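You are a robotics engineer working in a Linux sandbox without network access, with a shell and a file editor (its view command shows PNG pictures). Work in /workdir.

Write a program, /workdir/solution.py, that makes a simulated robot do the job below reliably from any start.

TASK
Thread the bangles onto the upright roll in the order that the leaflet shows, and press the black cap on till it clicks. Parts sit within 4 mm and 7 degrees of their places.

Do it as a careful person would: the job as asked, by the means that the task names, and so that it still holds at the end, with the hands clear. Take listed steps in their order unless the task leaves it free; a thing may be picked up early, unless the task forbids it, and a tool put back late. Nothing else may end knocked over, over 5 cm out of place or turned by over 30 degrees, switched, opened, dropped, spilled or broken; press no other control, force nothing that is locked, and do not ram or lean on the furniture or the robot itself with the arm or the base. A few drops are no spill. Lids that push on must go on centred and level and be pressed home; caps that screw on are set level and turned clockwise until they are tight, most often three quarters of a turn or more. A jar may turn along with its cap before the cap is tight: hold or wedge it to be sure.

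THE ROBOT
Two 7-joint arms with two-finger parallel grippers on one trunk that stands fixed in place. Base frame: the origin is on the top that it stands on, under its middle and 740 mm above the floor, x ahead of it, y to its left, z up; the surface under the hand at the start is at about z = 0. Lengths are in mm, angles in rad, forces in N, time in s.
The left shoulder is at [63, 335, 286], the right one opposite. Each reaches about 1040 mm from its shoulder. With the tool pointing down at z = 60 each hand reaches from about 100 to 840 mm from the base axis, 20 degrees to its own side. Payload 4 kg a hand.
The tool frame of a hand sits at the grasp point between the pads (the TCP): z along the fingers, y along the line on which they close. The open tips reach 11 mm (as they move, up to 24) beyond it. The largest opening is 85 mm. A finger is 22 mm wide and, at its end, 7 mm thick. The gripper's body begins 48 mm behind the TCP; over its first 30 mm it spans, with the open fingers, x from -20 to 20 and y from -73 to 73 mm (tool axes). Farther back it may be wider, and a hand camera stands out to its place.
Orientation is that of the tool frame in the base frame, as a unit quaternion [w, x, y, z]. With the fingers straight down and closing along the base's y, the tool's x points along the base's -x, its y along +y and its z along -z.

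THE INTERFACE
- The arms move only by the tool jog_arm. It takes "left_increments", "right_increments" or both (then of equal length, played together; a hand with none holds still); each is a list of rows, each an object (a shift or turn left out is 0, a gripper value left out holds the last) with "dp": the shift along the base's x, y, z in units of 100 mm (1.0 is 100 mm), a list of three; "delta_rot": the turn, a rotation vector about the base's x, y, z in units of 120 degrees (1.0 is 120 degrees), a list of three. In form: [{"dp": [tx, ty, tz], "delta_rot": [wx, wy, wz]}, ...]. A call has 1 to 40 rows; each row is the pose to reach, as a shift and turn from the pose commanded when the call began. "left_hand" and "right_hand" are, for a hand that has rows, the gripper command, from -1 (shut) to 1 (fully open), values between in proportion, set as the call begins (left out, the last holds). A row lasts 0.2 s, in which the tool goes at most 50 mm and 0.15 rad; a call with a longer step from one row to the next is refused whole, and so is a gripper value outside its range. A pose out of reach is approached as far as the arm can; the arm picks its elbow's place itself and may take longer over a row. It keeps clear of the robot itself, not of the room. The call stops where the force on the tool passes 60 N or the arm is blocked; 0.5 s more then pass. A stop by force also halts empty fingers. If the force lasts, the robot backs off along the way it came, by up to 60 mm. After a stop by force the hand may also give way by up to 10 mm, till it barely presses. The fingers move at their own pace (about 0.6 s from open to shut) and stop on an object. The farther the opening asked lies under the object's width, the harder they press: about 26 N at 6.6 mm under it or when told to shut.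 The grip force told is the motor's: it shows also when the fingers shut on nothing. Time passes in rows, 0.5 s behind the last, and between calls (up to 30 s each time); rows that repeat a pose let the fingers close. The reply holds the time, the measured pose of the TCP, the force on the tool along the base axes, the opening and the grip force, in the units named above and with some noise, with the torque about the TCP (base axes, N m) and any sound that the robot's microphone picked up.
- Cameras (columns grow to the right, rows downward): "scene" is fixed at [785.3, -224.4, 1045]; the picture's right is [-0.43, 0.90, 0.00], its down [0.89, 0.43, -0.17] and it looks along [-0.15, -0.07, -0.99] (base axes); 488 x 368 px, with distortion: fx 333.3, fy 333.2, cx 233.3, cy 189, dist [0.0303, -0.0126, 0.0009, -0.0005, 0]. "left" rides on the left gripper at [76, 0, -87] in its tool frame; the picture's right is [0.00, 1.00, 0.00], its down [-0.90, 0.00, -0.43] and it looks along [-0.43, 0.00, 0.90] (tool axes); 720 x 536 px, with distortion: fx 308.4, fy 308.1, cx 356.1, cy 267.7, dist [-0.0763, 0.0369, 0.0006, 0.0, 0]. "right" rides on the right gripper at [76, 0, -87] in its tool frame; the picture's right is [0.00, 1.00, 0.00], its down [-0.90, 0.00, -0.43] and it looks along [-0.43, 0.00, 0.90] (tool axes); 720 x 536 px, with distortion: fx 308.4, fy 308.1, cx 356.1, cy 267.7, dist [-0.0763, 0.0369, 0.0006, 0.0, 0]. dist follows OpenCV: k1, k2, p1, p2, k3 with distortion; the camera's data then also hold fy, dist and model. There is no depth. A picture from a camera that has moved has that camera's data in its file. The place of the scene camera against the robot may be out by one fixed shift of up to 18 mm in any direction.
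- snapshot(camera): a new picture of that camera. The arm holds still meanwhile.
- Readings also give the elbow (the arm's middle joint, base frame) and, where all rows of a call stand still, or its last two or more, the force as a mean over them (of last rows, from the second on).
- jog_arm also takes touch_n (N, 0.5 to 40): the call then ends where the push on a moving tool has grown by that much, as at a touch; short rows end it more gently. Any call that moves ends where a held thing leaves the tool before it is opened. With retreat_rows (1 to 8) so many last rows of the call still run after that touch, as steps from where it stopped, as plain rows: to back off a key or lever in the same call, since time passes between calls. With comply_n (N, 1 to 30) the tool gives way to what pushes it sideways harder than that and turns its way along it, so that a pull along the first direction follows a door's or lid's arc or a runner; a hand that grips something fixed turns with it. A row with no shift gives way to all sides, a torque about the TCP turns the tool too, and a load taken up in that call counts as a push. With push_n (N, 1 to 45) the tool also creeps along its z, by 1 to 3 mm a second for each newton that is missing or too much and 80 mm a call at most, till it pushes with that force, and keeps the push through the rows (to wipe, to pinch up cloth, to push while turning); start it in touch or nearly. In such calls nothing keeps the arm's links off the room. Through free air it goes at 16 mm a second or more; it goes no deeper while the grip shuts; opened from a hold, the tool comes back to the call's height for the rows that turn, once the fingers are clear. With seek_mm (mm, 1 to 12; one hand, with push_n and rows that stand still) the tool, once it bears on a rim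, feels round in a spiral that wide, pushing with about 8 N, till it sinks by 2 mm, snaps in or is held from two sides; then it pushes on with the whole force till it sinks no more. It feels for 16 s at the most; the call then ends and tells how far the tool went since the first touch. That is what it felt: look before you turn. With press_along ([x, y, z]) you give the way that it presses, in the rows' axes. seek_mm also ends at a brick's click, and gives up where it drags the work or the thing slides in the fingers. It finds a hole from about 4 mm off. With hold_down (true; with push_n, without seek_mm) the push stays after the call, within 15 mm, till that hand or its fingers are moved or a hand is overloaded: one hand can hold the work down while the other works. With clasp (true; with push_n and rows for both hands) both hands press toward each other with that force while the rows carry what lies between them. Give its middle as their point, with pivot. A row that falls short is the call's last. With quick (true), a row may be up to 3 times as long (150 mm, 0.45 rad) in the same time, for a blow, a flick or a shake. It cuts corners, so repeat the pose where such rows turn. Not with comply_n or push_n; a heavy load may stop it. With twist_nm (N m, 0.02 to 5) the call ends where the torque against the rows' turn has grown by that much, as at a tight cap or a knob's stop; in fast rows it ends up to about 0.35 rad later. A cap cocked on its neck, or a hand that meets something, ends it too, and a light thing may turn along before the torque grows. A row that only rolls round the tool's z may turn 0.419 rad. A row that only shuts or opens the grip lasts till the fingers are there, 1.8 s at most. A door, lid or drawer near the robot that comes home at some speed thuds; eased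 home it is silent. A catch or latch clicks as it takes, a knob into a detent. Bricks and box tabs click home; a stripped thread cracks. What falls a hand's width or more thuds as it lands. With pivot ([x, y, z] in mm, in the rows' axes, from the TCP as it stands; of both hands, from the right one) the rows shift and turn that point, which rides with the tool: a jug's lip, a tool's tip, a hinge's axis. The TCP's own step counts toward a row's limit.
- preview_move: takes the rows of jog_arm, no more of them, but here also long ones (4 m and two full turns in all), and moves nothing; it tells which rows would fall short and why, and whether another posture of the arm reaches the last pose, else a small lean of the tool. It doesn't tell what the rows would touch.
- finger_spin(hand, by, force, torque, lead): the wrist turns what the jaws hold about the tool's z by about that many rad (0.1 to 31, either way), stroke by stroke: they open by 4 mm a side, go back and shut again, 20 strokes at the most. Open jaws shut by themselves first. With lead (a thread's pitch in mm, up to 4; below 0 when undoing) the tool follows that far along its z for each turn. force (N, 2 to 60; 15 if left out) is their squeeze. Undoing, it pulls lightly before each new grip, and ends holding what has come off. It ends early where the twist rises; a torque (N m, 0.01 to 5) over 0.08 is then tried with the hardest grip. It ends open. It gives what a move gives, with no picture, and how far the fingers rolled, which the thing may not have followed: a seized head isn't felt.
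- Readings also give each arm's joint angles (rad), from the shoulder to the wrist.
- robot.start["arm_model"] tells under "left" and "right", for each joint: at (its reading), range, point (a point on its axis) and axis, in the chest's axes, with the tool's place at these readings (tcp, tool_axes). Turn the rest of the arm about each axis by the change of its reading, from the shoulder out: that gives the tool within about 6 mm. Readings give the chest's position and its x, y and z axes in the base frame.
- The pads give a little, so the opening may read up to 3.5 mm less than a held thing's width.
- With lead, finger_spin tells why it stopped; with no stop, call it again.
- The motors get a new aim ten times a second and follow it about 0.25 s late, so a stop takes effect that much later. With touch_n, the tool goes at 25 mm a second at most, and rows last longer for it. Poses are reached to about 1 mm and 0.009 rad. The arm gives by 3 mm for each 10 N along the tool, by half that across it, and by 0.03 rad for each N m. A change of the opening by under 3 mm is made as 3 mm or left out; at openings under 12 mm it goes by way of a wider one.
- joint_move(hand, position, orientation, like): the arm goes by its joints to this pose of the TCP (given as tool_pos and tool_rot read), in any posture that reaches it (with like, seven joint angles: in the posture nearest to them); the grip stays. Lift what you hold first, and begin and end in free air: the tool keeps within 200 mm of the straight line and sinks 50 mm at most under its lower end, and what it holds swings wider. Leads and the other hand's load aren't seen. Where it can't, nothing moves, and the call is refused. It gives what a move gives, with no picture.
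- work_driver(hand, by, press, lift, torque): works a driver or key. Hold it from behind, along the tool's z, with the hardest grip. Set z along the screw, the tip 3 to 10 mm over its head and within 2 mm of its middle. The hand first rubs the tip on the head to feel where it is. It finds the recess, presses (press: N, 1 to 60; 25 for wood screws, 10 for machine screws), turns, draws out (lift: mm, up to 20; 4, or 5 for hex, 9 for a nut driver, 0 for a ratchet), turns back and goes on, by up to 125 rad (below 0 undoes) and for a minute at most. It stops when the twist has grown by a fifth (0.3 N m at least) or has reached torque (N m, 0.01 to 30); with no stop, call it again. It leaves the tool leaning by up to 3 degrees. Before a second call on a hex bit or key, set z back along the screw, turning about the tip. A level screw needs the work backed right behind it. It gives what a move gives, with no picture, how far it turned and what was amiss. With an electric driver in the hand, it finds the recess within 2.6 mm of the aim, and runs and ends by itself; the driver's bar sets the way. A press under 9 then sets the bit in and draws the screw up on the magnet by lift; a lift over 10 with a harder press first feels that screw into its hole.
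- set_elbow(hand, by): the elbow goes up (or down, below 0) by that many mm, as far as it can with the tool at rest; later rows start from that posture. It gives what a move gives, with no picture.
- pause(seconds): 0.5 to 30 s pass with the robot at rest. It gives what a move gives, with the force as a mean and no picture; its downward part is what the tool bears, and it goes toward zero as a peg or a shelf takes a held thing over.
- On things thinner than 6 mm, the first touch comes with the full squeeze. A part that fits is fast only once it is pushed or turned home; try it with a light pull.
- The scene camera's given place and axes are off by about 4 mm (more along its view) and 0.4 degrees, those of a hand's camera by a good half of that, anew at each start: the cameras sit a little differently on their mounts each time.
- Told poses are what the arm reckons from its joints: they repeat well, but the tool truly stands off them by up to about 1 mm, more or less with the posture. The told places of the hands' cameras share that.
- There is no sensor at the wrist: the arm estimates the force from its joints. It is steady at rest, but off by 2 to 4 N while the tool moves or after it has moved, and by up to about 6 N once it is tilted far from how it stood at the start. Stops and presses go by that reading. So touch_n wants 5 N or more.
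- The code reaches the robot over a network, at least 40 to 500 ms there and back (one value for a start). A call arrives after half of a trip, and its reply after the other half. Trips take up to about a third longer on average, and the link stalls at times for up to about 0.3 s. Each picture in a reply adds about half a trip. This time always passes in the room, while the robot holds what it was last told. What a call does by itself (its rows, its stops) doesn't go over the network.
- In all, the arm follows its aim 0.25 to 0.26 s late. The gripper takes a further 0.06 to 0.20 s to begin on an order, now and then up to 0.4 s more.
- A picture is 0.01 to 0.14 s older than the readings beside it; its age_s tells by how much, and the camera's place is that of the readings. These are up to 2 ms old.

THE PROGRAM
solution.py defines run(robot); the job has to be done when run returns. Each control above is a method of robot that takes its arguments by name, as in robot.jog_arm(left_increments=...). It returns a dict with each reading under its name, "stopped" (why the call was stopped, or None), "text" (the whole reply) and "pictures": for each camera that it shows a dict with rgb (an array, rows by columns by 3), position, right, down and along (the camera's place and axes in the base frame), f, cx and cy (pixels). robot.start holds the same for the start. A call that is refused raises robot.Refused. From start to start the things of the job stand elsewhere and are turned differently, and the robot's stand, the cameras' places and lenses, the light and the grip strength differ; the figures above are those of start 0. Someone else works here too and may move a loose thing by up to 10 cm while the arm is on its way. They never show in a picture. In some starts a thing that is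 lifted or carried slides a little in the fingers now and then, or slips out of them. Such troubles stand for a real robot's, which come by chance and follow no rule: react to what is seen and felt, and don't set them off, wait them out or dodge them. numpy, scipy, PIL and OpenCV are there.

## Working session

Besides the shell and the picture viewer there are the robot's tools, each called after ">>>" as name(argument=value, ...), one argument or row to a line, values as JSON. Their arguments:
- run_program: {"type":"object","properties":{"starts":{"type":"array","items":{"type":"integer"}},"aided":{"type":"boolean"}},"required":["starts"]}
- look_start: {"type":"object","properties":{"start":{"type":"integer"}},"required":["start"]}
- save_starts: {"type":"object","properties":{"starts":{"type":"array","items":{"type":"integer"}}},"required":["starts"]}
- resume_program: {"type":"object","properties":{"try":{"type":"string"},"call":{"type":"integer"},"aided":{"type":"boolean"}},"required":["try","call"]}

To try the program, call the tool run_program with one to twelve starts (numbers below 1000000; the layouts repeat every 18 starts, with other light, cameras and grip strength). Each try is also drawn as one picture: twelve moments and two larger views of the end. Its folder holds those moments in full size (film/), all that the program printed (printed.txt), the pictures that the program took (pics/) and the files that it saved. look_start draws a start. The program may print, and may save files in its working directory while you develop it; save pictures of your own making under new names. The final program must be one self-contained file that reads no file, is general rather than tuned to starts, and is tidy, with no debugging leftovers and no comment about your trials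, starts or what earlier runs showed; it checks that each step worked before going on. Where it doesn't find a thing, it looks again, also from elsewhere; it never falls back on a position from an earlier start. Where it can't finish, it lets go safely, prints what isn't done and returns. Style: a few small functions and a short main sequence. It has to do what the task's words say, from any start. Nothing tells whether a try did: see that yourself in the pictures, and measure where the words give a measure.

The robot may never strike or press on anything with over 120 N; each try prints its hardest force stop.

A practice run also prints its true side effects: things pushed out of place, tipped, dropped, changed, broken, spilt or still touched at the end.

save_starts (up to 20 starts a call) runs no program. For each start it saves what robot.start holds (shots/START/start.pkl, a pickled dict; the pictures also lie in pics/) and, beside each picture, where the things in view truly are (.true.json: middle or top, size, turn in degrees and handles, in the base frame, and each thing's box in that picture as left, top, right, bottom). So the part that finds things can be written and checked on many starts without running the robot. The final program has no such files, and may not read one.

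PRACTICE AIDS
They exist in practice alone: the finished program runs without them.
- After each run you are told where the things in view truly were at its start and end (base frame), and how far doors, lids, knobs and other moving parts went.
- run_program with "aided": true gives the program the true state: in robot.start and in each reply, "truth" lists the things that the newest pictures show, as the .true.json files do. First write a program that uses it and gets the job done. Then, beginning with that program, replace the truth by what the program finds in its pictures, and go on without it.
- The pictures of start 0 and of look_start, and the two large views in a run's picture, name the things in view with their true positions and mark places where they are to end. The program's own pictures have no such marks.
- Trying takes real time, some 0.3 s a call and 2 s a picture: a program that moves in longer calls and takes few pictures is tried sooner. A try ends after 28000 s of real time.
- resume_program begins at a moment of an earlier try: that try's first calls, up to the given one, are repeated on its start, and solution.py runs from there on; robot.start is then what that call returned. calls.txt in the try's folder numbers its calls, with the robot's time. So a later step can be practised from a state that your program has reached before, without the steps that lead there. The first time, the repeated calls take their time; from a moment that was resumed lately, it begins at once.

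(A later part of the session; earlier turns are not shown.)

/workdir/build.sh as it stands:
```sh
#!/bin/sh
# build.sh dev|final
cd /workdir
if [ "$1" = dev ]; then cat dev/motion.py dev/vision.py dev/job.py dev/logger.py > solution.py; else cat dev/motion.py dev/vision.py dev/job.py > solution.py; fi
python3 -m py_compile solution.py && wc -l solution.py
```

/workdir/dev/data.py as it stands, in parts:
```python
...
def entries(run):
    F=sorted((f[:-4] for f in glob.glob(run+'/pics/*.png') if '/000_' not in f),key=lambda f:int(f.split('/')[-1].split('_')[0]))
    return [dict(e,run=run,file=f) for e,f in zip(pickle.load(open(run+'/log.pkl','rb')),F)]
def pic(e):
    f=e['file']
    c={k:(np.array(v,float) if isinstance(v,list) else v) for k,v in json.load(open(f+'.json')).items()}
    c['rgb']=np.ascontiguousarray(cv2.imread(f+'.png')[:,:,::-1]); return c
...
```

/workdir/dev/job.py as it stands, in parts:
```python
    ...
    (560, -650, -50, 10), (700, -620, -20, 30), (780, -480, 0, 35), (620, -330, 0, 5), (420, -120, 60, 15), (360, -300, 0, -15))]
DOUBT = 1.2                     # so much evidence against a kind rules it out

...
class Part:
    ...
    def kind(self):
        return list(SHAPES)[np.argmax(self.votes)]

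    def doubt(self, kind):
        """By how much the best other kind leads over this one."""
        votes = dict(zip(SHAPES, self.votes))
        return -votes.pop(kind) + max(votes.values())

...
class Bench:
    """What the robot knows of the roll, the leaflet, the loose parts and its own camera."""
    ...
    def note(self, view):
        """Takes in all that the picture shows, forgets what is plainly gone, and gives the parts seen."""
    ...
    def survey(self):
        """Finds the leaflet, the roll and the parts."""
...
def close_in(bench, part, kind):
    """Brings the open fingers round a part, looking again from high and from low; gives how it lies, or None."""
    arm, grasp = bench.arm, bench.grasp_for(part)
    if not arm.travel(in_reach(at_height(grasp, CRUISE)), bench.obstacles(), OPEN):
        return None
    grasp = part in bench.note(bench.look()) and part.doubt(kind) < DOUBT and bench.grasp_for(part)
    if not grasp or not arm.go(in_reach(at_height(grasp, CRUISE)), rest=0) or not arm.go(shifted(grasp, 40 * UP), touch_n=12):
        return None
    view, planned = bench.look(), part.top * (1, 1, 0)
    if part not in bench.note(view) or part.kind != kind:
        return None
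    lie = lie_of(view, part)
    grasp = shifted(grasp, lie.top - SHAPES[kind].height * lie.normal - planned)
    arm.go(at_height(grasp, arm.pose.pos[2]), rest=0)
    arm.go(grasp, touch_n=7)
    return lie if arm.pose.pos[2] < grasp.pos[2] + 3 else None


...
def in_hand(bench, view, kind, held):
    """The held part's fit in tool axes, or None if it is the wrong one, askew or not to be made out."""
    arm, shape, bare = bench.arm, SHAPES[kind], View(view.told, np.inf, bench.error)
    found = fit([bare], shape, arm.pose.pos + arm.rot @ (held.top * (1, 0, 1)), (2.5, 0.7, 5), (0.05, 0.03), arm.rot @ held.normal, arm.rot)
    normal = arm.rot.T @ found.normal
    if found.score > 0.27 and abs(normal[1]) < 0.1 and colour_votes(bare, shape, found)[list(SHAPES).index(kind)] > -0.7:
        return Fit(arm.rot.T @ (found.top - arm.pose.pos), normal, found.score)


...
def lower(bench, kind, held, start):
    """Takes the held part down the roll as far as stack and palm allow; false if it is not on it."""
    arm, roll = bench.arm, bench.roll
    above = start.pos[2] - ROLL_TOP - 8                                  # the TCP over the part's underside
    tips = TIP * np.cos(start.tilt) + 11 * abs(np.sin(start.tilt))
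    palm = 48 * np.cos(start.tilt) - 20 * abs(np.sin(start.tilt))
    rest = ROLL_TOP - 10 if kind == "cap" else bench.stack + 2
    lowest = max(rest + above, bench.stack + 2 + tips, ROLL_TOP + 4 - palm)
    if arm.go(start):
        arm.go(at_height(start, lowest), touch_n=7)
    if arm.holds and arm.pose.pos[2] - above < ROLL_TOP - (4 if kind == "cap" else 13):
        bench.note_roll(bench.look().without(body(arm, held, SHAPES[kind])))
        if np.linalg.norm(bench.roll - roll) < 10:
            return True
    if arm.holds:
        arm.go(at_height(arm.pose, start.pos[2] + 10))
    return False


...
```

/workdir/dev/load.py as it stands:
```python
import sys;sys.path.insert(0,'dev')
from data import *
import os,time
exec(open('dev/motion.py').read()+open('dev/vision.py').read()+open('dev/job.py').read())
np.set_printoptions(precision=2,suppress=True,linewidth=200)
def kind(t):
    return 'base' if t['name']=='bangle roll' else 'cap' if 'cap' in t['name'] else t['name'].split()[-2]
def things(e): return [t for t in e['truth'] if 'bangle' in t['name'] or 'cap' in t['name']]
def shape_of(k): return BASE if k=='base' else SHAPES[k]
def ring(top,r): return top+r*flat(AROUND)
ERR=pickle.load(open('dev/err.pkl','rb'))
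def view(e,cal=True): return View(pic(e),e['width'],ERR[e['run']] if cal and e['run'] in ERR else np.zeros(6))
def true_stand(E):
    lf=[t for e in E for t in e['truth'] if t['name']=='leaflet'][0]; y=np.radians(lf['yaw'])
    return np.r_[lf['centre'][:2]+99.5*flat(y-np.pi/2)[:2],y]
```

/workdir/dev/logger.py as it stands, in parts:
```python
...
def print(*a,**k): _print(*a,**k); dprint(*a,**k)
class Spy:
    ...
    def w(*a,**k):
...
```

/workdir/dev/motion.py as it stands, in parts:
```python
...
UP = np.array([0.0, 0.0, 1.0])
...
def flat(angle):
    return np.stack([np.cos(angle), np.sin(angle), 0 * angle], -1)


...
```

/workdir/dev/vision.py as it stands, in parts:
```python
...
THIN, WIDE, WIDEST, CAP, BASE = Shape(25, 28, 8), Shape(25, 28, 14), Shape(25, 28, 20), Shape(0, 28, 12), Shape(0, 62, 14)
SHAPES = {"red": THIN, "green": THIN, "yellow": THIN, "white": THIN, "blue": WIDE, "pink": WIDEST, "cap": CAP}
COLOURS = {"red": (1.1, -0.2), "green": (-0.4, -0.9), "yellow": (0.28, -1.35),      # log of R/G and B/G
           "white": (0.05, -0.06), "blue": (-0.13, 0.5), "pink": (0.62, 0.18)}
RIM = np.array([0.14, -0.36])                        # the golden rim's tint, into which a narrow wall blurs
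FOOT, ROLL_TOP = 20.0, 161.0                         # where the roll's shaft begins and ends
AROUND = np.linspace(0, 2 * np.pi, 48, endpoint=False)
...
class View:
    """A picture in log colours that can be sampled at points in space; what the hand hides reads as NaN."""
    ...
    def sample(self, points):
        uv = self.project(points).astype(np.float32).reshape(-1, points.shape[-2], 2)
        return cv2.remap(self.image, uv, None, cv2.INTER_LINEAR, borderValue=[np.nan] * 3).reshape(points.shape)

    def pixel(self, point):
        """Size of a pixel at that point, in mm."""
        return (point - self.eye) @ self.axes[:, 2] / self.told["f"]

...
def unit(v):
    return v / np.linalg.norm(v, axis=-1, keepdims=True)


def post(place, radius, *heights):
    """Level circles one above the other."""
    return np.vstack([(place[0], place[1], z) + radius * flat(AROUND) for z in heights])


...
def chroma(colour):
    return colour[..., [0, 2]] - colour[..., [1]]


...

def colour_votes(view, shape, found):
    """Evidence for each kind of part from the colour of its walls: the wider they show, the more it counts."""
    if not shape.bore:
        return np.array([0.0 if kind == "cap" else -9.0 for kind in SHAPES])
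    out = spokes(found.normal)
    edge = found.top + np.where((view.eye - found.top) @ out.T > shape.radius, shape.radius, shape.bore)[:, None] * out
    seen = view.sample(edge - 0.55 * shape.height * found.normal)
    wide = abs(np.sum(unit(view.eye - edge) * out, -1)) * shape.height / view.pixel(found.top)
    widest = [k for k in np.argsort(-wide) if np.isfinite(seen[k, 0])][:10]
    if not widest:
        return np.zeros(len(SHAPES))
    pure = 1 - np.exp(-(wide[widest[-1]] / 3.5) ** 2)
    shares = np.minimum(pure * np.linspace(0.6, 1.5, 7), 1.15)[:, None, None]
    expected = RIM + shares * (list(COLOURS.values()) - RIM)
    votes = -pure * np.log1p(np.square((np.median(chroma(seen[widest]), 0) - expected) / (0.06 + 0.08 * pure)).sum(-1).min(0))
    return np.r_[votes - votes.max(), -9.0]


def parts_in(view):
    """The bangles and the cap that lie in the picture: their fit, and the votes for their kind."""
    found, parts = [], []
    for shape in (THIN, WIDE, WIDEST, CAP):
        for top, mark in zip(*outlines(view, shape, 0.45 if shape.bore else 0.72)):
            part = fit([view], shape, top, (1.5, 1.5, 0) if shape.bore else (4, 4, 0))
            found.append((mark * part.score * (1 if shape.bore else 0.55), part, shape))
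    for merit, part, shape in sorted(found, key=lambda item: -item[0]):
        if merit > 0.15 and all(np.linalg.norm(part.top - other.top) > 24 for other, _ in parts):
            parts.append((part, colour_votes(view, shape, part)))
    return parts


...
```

View /workdir/v/a.png

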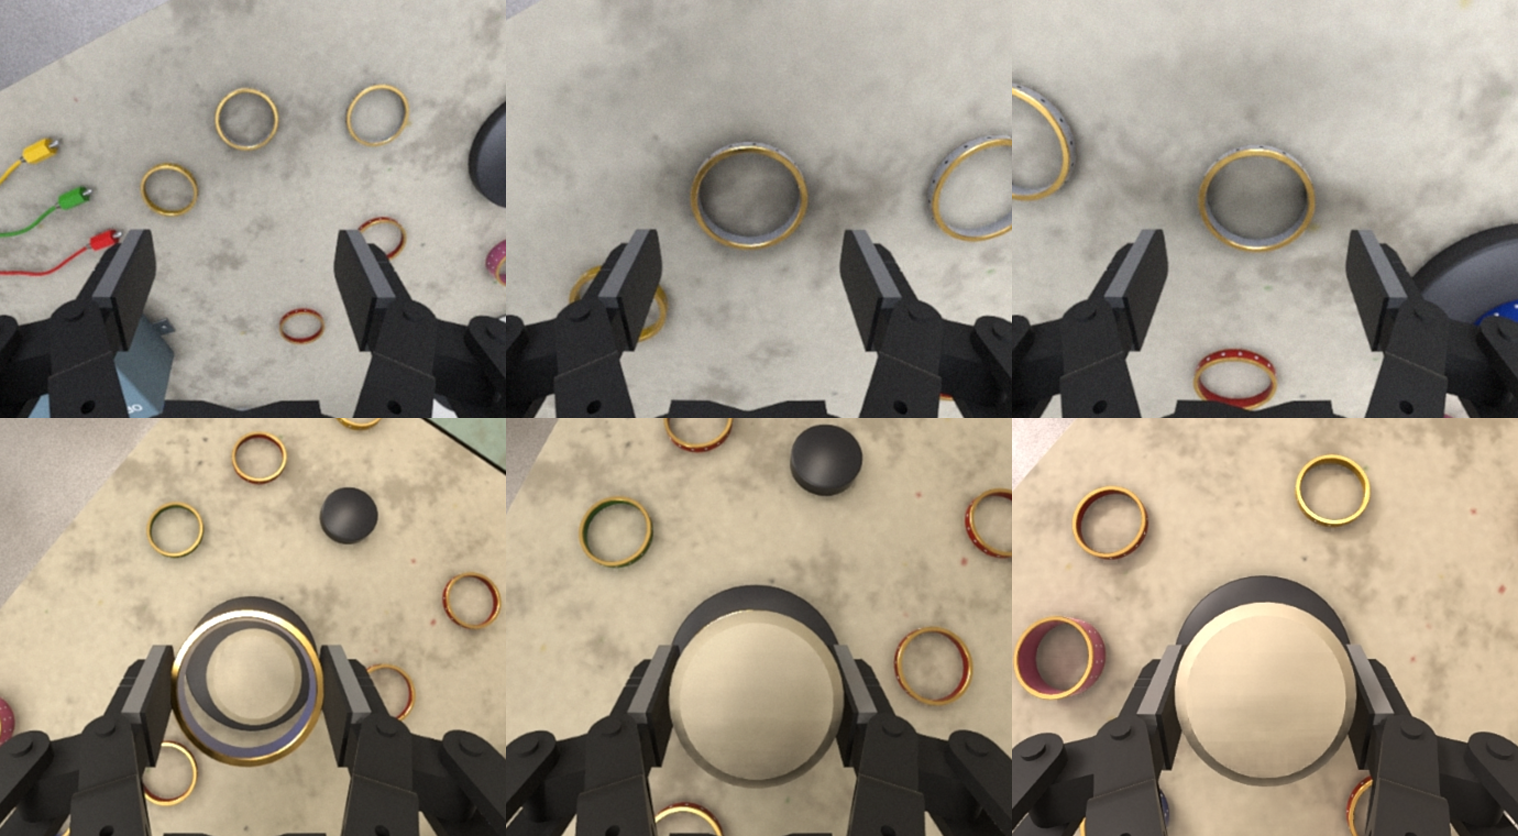

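```bash
cd /workdir; cat > dev/plot.py <<'E'
import cv2,numpy as np
BGR=dict(red=(0,0,220),green=(0,150,0),yellow=(0,200,220),white=(130,130,130),blue=(220,50,0),pink=(220,80,230),k=(0,0,0))
def plots(panels,out='v/a.png',cols=3,S=420):
    ims=[]
    for title,P in panels:
        im=np.full((S,S,3),255,np.uint8); xy=np.array([p[:2] for p in P],float); lo=np.nanmin(xy,0); hi=np.nanmax(xy,0); lo,hi=lo-.06*(hi-lo),hi+.06*(hi-lo)
        f=lambda x,y:(int((x-lo[0])/(hi[0]-lo[0])*S),int(S-(y-lo[1])/(hi[1]-lo[1])*S))
        for a in (0,1):
            st=min((m*10.**e for e in range(-3,3) for m in(1,2,5)),key=lambda s:abs((hi-lo)[a]/s-6))
            for t in np.arange(np.ceil(lo[a]/st)*st,hi[a],st):
                p,q=(f(t,lo[1]),f(t,hi[1])) if a==0 else (f(lo[0],t),f(hi[0],t)); cv2.line(im,p,q,(225,)*3); cv2.putText(im,f'{t:.2g}',(p[0]+2,p[1]-3),0,.35,(0,0,0))
        for x,y,c in P:
            if np.isfinite(x+y): cv2.circle(im,f(x,y),2,BGR[c],-1)
        cv2.putText(im,title,(40,14),0,.5,(0,0,0)); cv2.rectangle(im,(0,0),(S-1,S-1),(0,0,0)); ims.append(im)
    while len(ims)%cols: ims.append(ims[0]*0)
    cv2.imwrite(out,np.vstack([np.hstack(ims[r:r+cols]) for r in range(0,len(ims),cols)]))
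E
cat > /tmp/c1.py <<'E'
import pickle,numpy as np,sys; sys.path.insert(0,'dev'); from plot import *
D=pickle.load(open('/tmp/col0.pkl','rb'))+pickle.load(open('/tmp/col1.pkl','rb'))
ch=lambda c:c[...,[0,2]]-c[...,[1]]
K=['red','green','yellow','white','blue','pink']; SH=[0,0,0,0,1,2]; P=[[] for _ in range(6)]
for d in D:
    if not d['target']: continue
    k=K.index(d['k']); h=d['H'][SH[k]]; w=[i for i in np.argsort(-h['wide']) if np.isfinite(h['seen'][i,0])][:10]; c=np.median(h['seen'][w],0); s=np.array([x['score'] for x in d['H']])
    for p,xy in zip(P,[ch(c),ch(c-d['table']),(ch(c-d['table'])[1],(c-d['table']).mean()),(s[1]/s[0],s[2]/s[0]),ch(d['table']),(h['wide'][w[-1]],s[SH[k]])]): p.append((*xy,d['k']))
plots(list(zip(['tint','tint-table','B/G vs lum','shape ratios','table','width vs score'],P)))
E
python3 /tmp/c1.py
```

```text
(no output)
```

View /workdir/v/a.png

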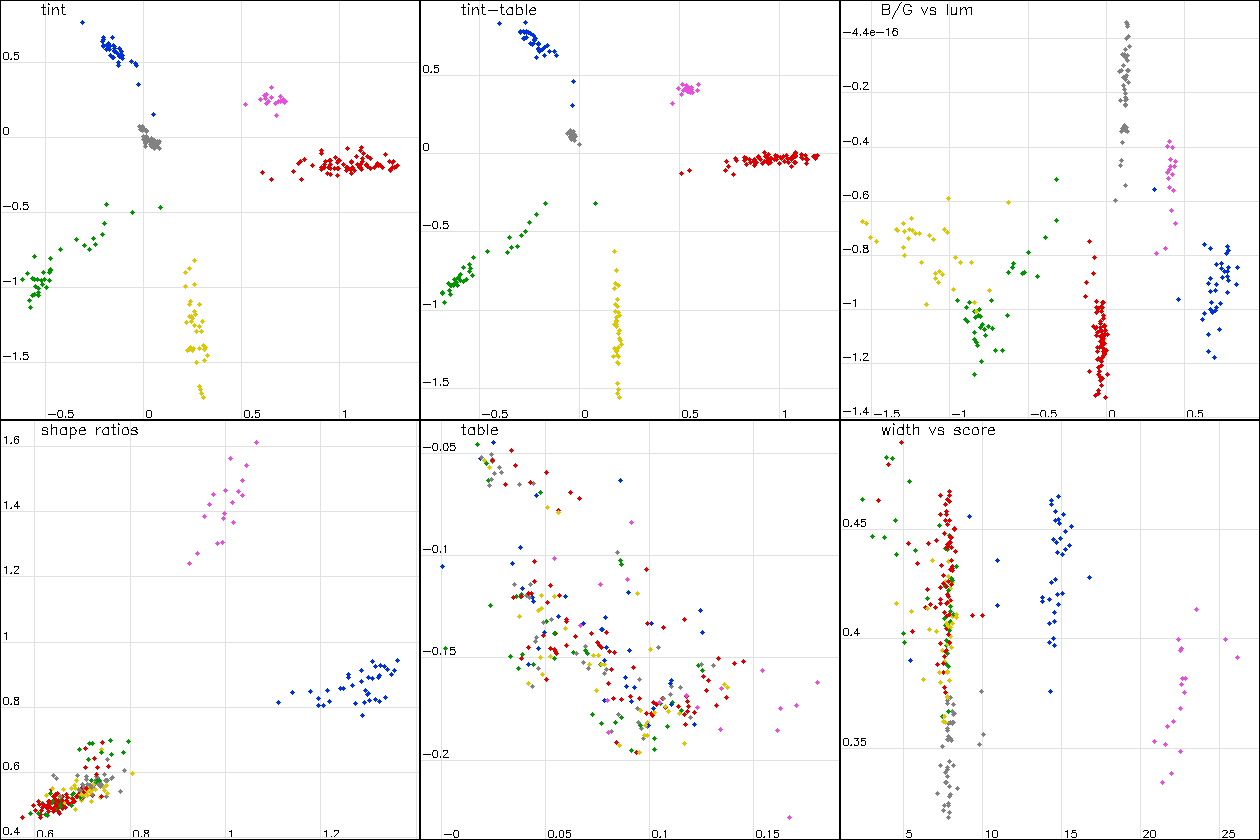

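```bash
cd /workdir; cat > /tmp/c2.py <<'E'
import pickle,numpy as np,collections
np.set_printoptions(precision=2,suppress=True,linewidth=200)
D=pickle.load(open('/tmp/col0.pkl','rb'))+pickle.load(open('/tmp/col1.pkl','rb'))
K=['red','green','yellow','white','blue','pink']; SH=np.array([0,0,0,0,1,2])
def feat(d,s):
    h=d['H'][s]; w=[i for i in np.argsort(-h['wide']) if np.isfinite(h['seen'][i,0])][:10]; c=np.median(h['seen'][w],0)-d['table']
    return np.array([h['wide'][w[-1]],c[0]-c[1],c[2]-c[1],c.mean()])
y=np.array([K.index(d['k']) for d in D]); F=np.array([[feat(d,s) for s in range(3)] for d in D]); S=np.array([[h['score'] for h in d['H']] for d in D])
pickle.dump((y,F,S,[(d['run'],d['id'],d['tag'],d['target']) for d in D]),open('/tmp/F.pkl','wb'))
T=F[np.arange(len(y)),SH[y]]; B=[0,1.3,2,2.7,3.5,5,7,40]
for i,k in enumerate(K):
    print(k)
    for a,b in zip(B,B[1:]):
        m=(y==i)&(T[:,0]>=a)&(T[:,0]<b)
        if m.sum()>2: print('  ',b,m.sum(),T[m,1:].mean(0),T[m,1:].std(0),'shape ok',(S[m].argmax(1)==SH[i]).mean().round(2),'worst',(S[m,SH[i]]/S[m].max(1)).min().round(2))
E
python3 /tmp/c2.py
```

```text
red
   1.3 39 [ 0.1  -0.18 -0.23] [0.07 0.1  0.11] shape ok 1.0 worst 1.0
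   2 59 [ 0.22 -0.28 -0.56] [0.09 0.08 0.18] shape ok 1.0 worst 1.0
   2.7 98 [ 0.34 -0.31 -0.83] [0.1  0.08 0.19] shape ok 1.0 worst 1.0
   3.5 83 [ 0.5  -0.32 -1.1 ] [0.15 0.09 0.2 ] shape ok 1.0 worst 1.0
   5 97 [ 0.79 -0.2  -1.16] [0.17 0.07 0.19] shape ok 1.0 worst 1.0
   7 25 [ 0.98 -0.07 -1.14] [0.19 0.05 0.16] shape ok 1.0 worst 1.0
   40 84 [ 0.97 -0.03 -1.14] [0.12 0.02 0.1 ] shape ok 1.0 worst 1.0
green
   1.3 21 [ 0.01 -0.21 -0.22] [0.03 0.1  0.1 ] shape ok 1.0 worst 1.0
   2 29 [-0.02 -0.34 -0.51] [0.04 0.13 0.17] shape ok 1.0 worst 1.0
   2.7 37 [-0.03 -0.47 -0.86] [0.07 0.13 0.27] shape ok 1.0 worst 1.0
   3.5 44 [-0.12 -0.58 -1.18] [0.09 0.15 0.22] shape ok 1.0 worst 1.0
   5 47 [-0.26 -0.61 -1.21] [0.11 0.1  0.22] shape ok 1.0 worst 1.0
   7 12 [-0.39 -0.61 -1.2 ] [0.11 0.09 0.23] shape ok 1.0 worst 1.0
   40 37 [-0.53 -0.72 -1.12] [0.13 0.14 0.11] shape ok 1.0 worst 1.0
yellow
   1.3 12 [ 0.05 -0.19 -0.23] [0.05 0.14 0.1 ] shape ok 1.0 worst 1.0
   2 53 [ 0.09 -0.32 -0.36] [0.04 0.11 0.14] shape ok 1.0 worst 1.0
   2.7 39 [ 0.15 -0.54 -0.7 ] [0.03 0.13 0.17] shape ok 1.0 worst 1.0
   3.5 51 [ 0.18 -0.64 -0.83] [0.03 0.14 0.21] shape ok 1.0 worst 1.0
   5 37 [ 0.18 -0.96 -0.77] [0.02 0.21 0.15] shape ok 1.0 worst 1.0
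   7 23 [ 0.2  -1.16 -0.88] [0.01 0.23 0.12] shape ok 1.0 worst 1.0
   40 46 [ 0.19 -1.15 -0.8 ] [0.01 0.22 0.13] shape ok 1.0 worst 1.0
white
   1.3 8 [ 0.03 -0.12 -0.16] [0.02 0.08 0.1 ] shape ok 1.0 worst 1.0
   2 34 [ 0.04 -0.11 -0.2 ] [0.02 0.06 0.17] shape ok 1.0 worst 1.0
   2.7 83 [ 0.04 -0.08 -0.28] [0.02 0.04 0.21] shape ok 1.0 worst 1.0
   3.5 40 [ 0.04 -0.05 -0.39] [0.02 0.05 0.22] shape ok 1.0 worst 1.0
   5 36 [ 0.    0.04 -0.46] [0.02 0.03 0.22] shape ok 1.0 worst 1.0
   7 3 [-0.02  0.07 -0.29] [0.01 0.04 0.2 ] shape ok 1.0 worst 1.0
   40 52 [-0.04  0.11 -0.22] [0.01 0.02 0.16] shape ok 1.0 worst 1.0
blue
   2 13 [ 0.03 -0.05 -0.31] [0.03 0.06 0.06] shape ok 0.31 worst 0.98
   2.7 18 [ 0.05  0.06 -0.51] [0.02 0.09 0.22] shape ok 0.0 worst 0.93
   3.5 29 [ 0.02  0.17 -0.64] [0.04 0.14 0.24] shape ok 0.1 worst 0.9
   5 60 [-0.03  0.38 -0.96] [0.06 0.17 0.23] shape ok 0.25 worst 0.87
   7 50 [-0.15  0.6  -1.02] [0.07 0.13 0.17] shape ok 0.46 worst 0.86
   40 82 [-0.21  0.66 -1.01] [0.09 0.12 0.14] shape ok 0.93 worst 0.91
pink
   3.5 3 [ 0.28  0.02 -0.47] [0.04 0.04 0.14] shape ok 0.33 worst 0.99
   5 10 [ 0.35  0.1  -0.67] [0.05 0.07 0.13] shape ok 0.2 worst 0.94
   7 34 [ 0.47  0.26 -0.77] [0.07 0.09 0.18] shape ok 0.5 worst 0.94
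   40 66 [ 0.55  0.36 -0.74] [0.04 0.07 0.22] shape ok 0.86 worst 0.91
```

```bash
cd /workdir; cat > /tmp/c4.py <<'E'
import pickle,numpy as np,collections
from scipy.optimize import minimize
np.set_printoptions(precision=2,suppress=True,linewidth=200)
y,F,S,M=pickle.load(open('/tmp/F.pkl','rb')); K=['red','green','yellow','white','blue','pink']; SH=np.array([0,0,0,0,1,2]); H=np.array([8,14,20.])
w=S.argmax(1); f=F[np.arange(len(y)),w]; W=f[:,:1]/H[w][:,None]*H[SH]   # wall width if of kind k
C=np.array([(1.,-.05,-1.15),(-.5,-.72,-1.2),(.19,-1.2,-.85),(-.04,.11,-.3),(-.22,.68,-1.05),(.55,.38,-.75)])
def votes(p):
    o=p[:3]; sc,e,s0,s1,sl,lo,hi=p[3:10]
    pure=1-np.exp(-(W/sc)**e)
    sh=pure[:,:,None]*np.linspace(lo,hi,6)
    ex=o+sh[...,None]*(C-o)[None,:,None]
    d=(f[:,None,None,1:]-ex)/np.stack([s0+s1*pure[:,:1,None]]*2+[sl+0*pure[:,:1,None]],-1)
    v=-np.log1p(np.square(d).sum(-1).min(-1))*p[10]*pure[:,:1]**p[11]
    v=v-2*((w[:,None]>0)&(SH==0))
    return v-v.max(1,keepdims=True)
def loss(p):
    v=votes(p); return -(v[np.arange(len(y)),y]-np.log(np.exp(v).sum(1))).mean()
def rep(p):
    V=votes(p); n=np.arange(len(y)); t=V[n,y].copy(); U=V.copy(); U[n,y]=-99; m=t-U.max(1); tg=np.array([x[3] for x in M])
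    acc=collections.defaultdict(lambda:0); 
    for i,x in enumerate(M):
        if x[2]=='survey': acc[x[0],x[1],y[i]]=acc[x[0],x[1],y[i]]+V[i]
    am=np.sort([v[k[2]]-np.delete(v,k[2]).max() for k,v in acc.items()])
    print(p,'\n loss',round(loss(p),3),'wrong',(m<0).sum(),'worst',np.sort(m)[:5],'low',np.sort(m[tg])[:6],'survey',am[:8],len(am))
p0=np.array([.06,-.22,-.2,3.8,2,.04,.06,.25,.7,1.2,1,1.]); rep(p0)
r=minimize(lambda q:loss(np.r_[q[:10],1,q[10]]),np.r_[p0[:10],.5],method='Powell',options=dict(maxfev=2500)); rep(np.r_[r.x[:10],1,r.x[10]])
for p in ([.06,-.22,-.2,3.8,2,.03,.03,.2,.6,1.3,1,.5],[.06,-.25,-.3,3.8,2,.03,.03,.2,.6,1.3,1,1],[.06,-.25,-.3,3.8,2,.05,.0,.2,.6,1.3,1,1]): rep(np.array(p))
E
python3 /tmp/c4.py
```

```text
[ 0.06 -0.22 -0.2   3.8   2.    0.04  0.06  0.25  0.7   1.2   1.    1.  ] 
 loss 0.831 wrong 164 worst [-0.92 -0.59 -0.57 -0.57 -0.52] low [-0.06  1.02  1.36  1.42  1.62  1.77] survey [-0.34 -0.25 -0.25 -0.23 -0.18 -0.15 -0.12 -0.09] 234
[       0.08       -0.25 16677168.45        8.37        1.29       -0.01        0.05   647767.06        1.09        2.62        1.         -0.36] 
 loss 0.34 wrong 172 worst [-5.21 -4.66 -4.6  -4.46 -4.41] low [-0.11  2.45  2.85  3.23  3.27  3.32] survey [-3.48 -2.91 -1.96 -1.94 -1.73 -1.58 -1.33 -1.04] 234
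[ 0.06 -0.22 -0.2   3.8   2.    0.03  0.03  0.2   0.6   1.3   1.    0.5 ] 
 loss 0.621 wrong 163 worst [-1.75 -1.57 -1.49 -1.34 -1.32] low [-0.23  1.56  1.76  1.8   1.82  1.84] survey [-0.81 -0.81 -0.8  -0.6  -0.53 -0.43 -0.35 -0.29] 234
[ 0.06 -0.25 -0.3   3.8   2.    0.03  0.03  0.2   0.6   1.3   1.    1.  ] 
 loss 0.781 wrong 162 worst [-0.98 -0.7  -0.69 -0.66 -0.64] low [-0.05  0.9   1.38  1.67  1.68  1.8 ] survey [-0.44 -0.24 -0.23 -0.17 -0.16 -0.16 -0.15 -0.14] 234
[ 0.06 -0.25 -0.3   3.8   2.    0.05  0.    0.2   0.6   1.3   1.    1.  ] 
 loss 0.793 wrong 160 worst [-0.86 -0.58 -0.57 -0.56 -0.56] low [-0.04  0.89  1.35  1.61  1.83  1.92] survey [-0.34 -0.2  -0.15 -0.14 -0.11 -0.1  -0.09 -0.03] 234
```

```bash
cd /workdir; python3 - <<'E'
s=open('dev/vision.py').read()
a=s.index("def colour_votes"); b=s.index("def parts_in")
s=s[:a]+'''def colour_votes(view, shape, top):
    """Evidence for each kind of part from its shape and its walls' tint: the wider they show, the more it counts."""
    heights = np.array([SHAPES[kind].height for kind in COLOURS])
    if not shape.bore:
        return np.r_[-9.0 + 0 * heights, 0]
    out = flat(AROUND)
    edge = top + np.where((view.eye - top) @ out.T > shape.radius, shape.radius, shape.bore)[:, None] * out
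    seen = chroma(view.sample(edge - 0.55 * shape.height * UP) - np.nanmedian(view.sample(post(top, 40, 0)), 0))
    slant = np.where(np.isfinite(seen[:, 0]), abs(np.sum(unit(view.eye - edge) * out, -1)), 0)
    widest = np.argsort(slant)[-10:]
    pure = 1 - np.exp(-np.square(slant[widest[0]] * heights / view.pixel(top) / 3.8))
    expected = RIM + np.linspace(0.65, 1.3, 8)[:, None, None] * pure[:, None] * (list(COLOURS.values()) - RIM)
    misfit = np.square((np.median(np.nan_to_num(seen[widest]), 0) - expected) / 0.05).sum(-1).min(0)
    votes = -pure[0] * np.log1p(misfit) - 2 * ((heights == THIN.height) & (shape != THIN))
    return np.r_[votes - votes.max(), -9.0]


'''+s[b:]
s=s.replace("colour_votes(view, shape, part)))","colour_votes(view, shape, part.top)))")
a=s.index("COLOURS = "); b=s.index("FOOT, ROLL_TOP =")
s=s[:a]+'''COLOURS = {"red": (1.0, -0.05), "green": (-0.5, -0.72), "yellow": (0.19, -1.2),      # log of R/G and B/G over the table's
           "white": (-0.04, 0.11), "blue": (-0.22, 0.68), "pink": (0.55, 0.38)}
RIM = np.array([0.06, -0.25])                        # the golden rim's tint, into which a narrow wall blurs
'''+s[b:]
open('dev/vision.py','w').write(s)
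s=open('dev/job.py').read()
s=s.replace(" and colour_votes(bare, shape, found)[list(SHAPES).index(kind)] > -0.7:",":")
s=s.replace("or None if it is the wrong one, askew or not to be made out","or None if it is askew or not to be made out")
s=s.replace("or part.kind != kind:","or part.doubt(kind) > -DOUBT:")
s=s.replace("# so much evidence against a kind rules it out","# so much evidence for or against a kind settles it")
s=s.replace("palm = 48 * np.cos","palm = 44 * np.cos")
open('dev/job.py','w').write(s)
E
cat > dev/t_replay.py <<'E'
# replays the pictures of dev runs through Bench.note and lists weak or wrong kinds at the low looks
exec(open('dev/load.py').read())
import glob
for run in sorted(glob.glob(f'runs/{sys.argv[1]}_*'))[int(sys.argv[2])::2]:
    E=entries(run); b=Bench(None); it=iter(E); b.look=lambda pose: view(next(it),False); b.survey(); out=[]
    T={tuple(t['centre']):t for e in E[:6] for t in things(e) if kind(t)!='base'}.values()
    for p in b.parts:
        t=min(T,key=lambda t:np.linalg.norm((t['centre']-p.top)[:2])); d=np.linalg.norm((t['centre']-p.top)[:2])
        if d>6 or p.doubt(kind(t))>0: out.append((p.kind,kind(t) if d<15 else 'FP',round(d),round(float(p.doubt(kind(t))),1)))
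    M=[]
    for e in E:
        if e['tag'].startswith('close_in'):
            seen=b.note(View(pic(e),e['width'],b.error))
            if e['pos'][2]<120:
                t=min(things(e),key=lambda t:np.linalg.norm(np.array(t['centre'])-e['pos'])); P=[p for p in seen if np.linalg.norm((p.top-t['centre'])[:2])<10]
                M.append((round(float(-P[0].doubt(kind(t))),1) if P else -99,kind(t)))
    print(run,len(T),out,sorted(M)[:3])
E
export OMP_NUM_THREADS=1; python3 dev/t_replay.py 009 0 & python3 dev/t_replay.py 009 1; wait; ./build.sh dev
```

```text
runs/009_start12 14 [('yellow', 'green', 2, 0.5)] [(6.2, 'green'), (6.4, 'white'), (8.6, 'green')]
runs/009_start4 14 [] [(3.5, 'red'), (9.6, 'green'), (11.4, 'blue')]
runs/009_start7 14 [] [(7.4, 'white'), (8.7, 'green'), (9.2, 'white')]
runs/009_start9 14 [] [(9.5, 'white'), (10.5, 'green'), (10.7, 'pink')]
runs/009_start11 14 [('white', 'FP', 542, 2.7)] [(3.9, 'yellow'), (8.9, 'yellow'), (9.4, 'white')]
runs/009_start2 14 [('yellow', 'green', 2, 0.0)] [(9.3, 'blue'), (12.8, 'red'), (13.1, 'red')]
runs/009_start5 14 [('white', 'FP', 545, 0.3)] [(5.7, 'red'), (8.2, 'white'), (9.2, 'green')]
runs/009_start8 14 [('yellow', 'green', 1, 0.0), ('yellow', 'green', 1, 0.8)] [(4.3, 'green'), (8.8, 'blue'), (9.4, 'red')]
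845 solution.py
```

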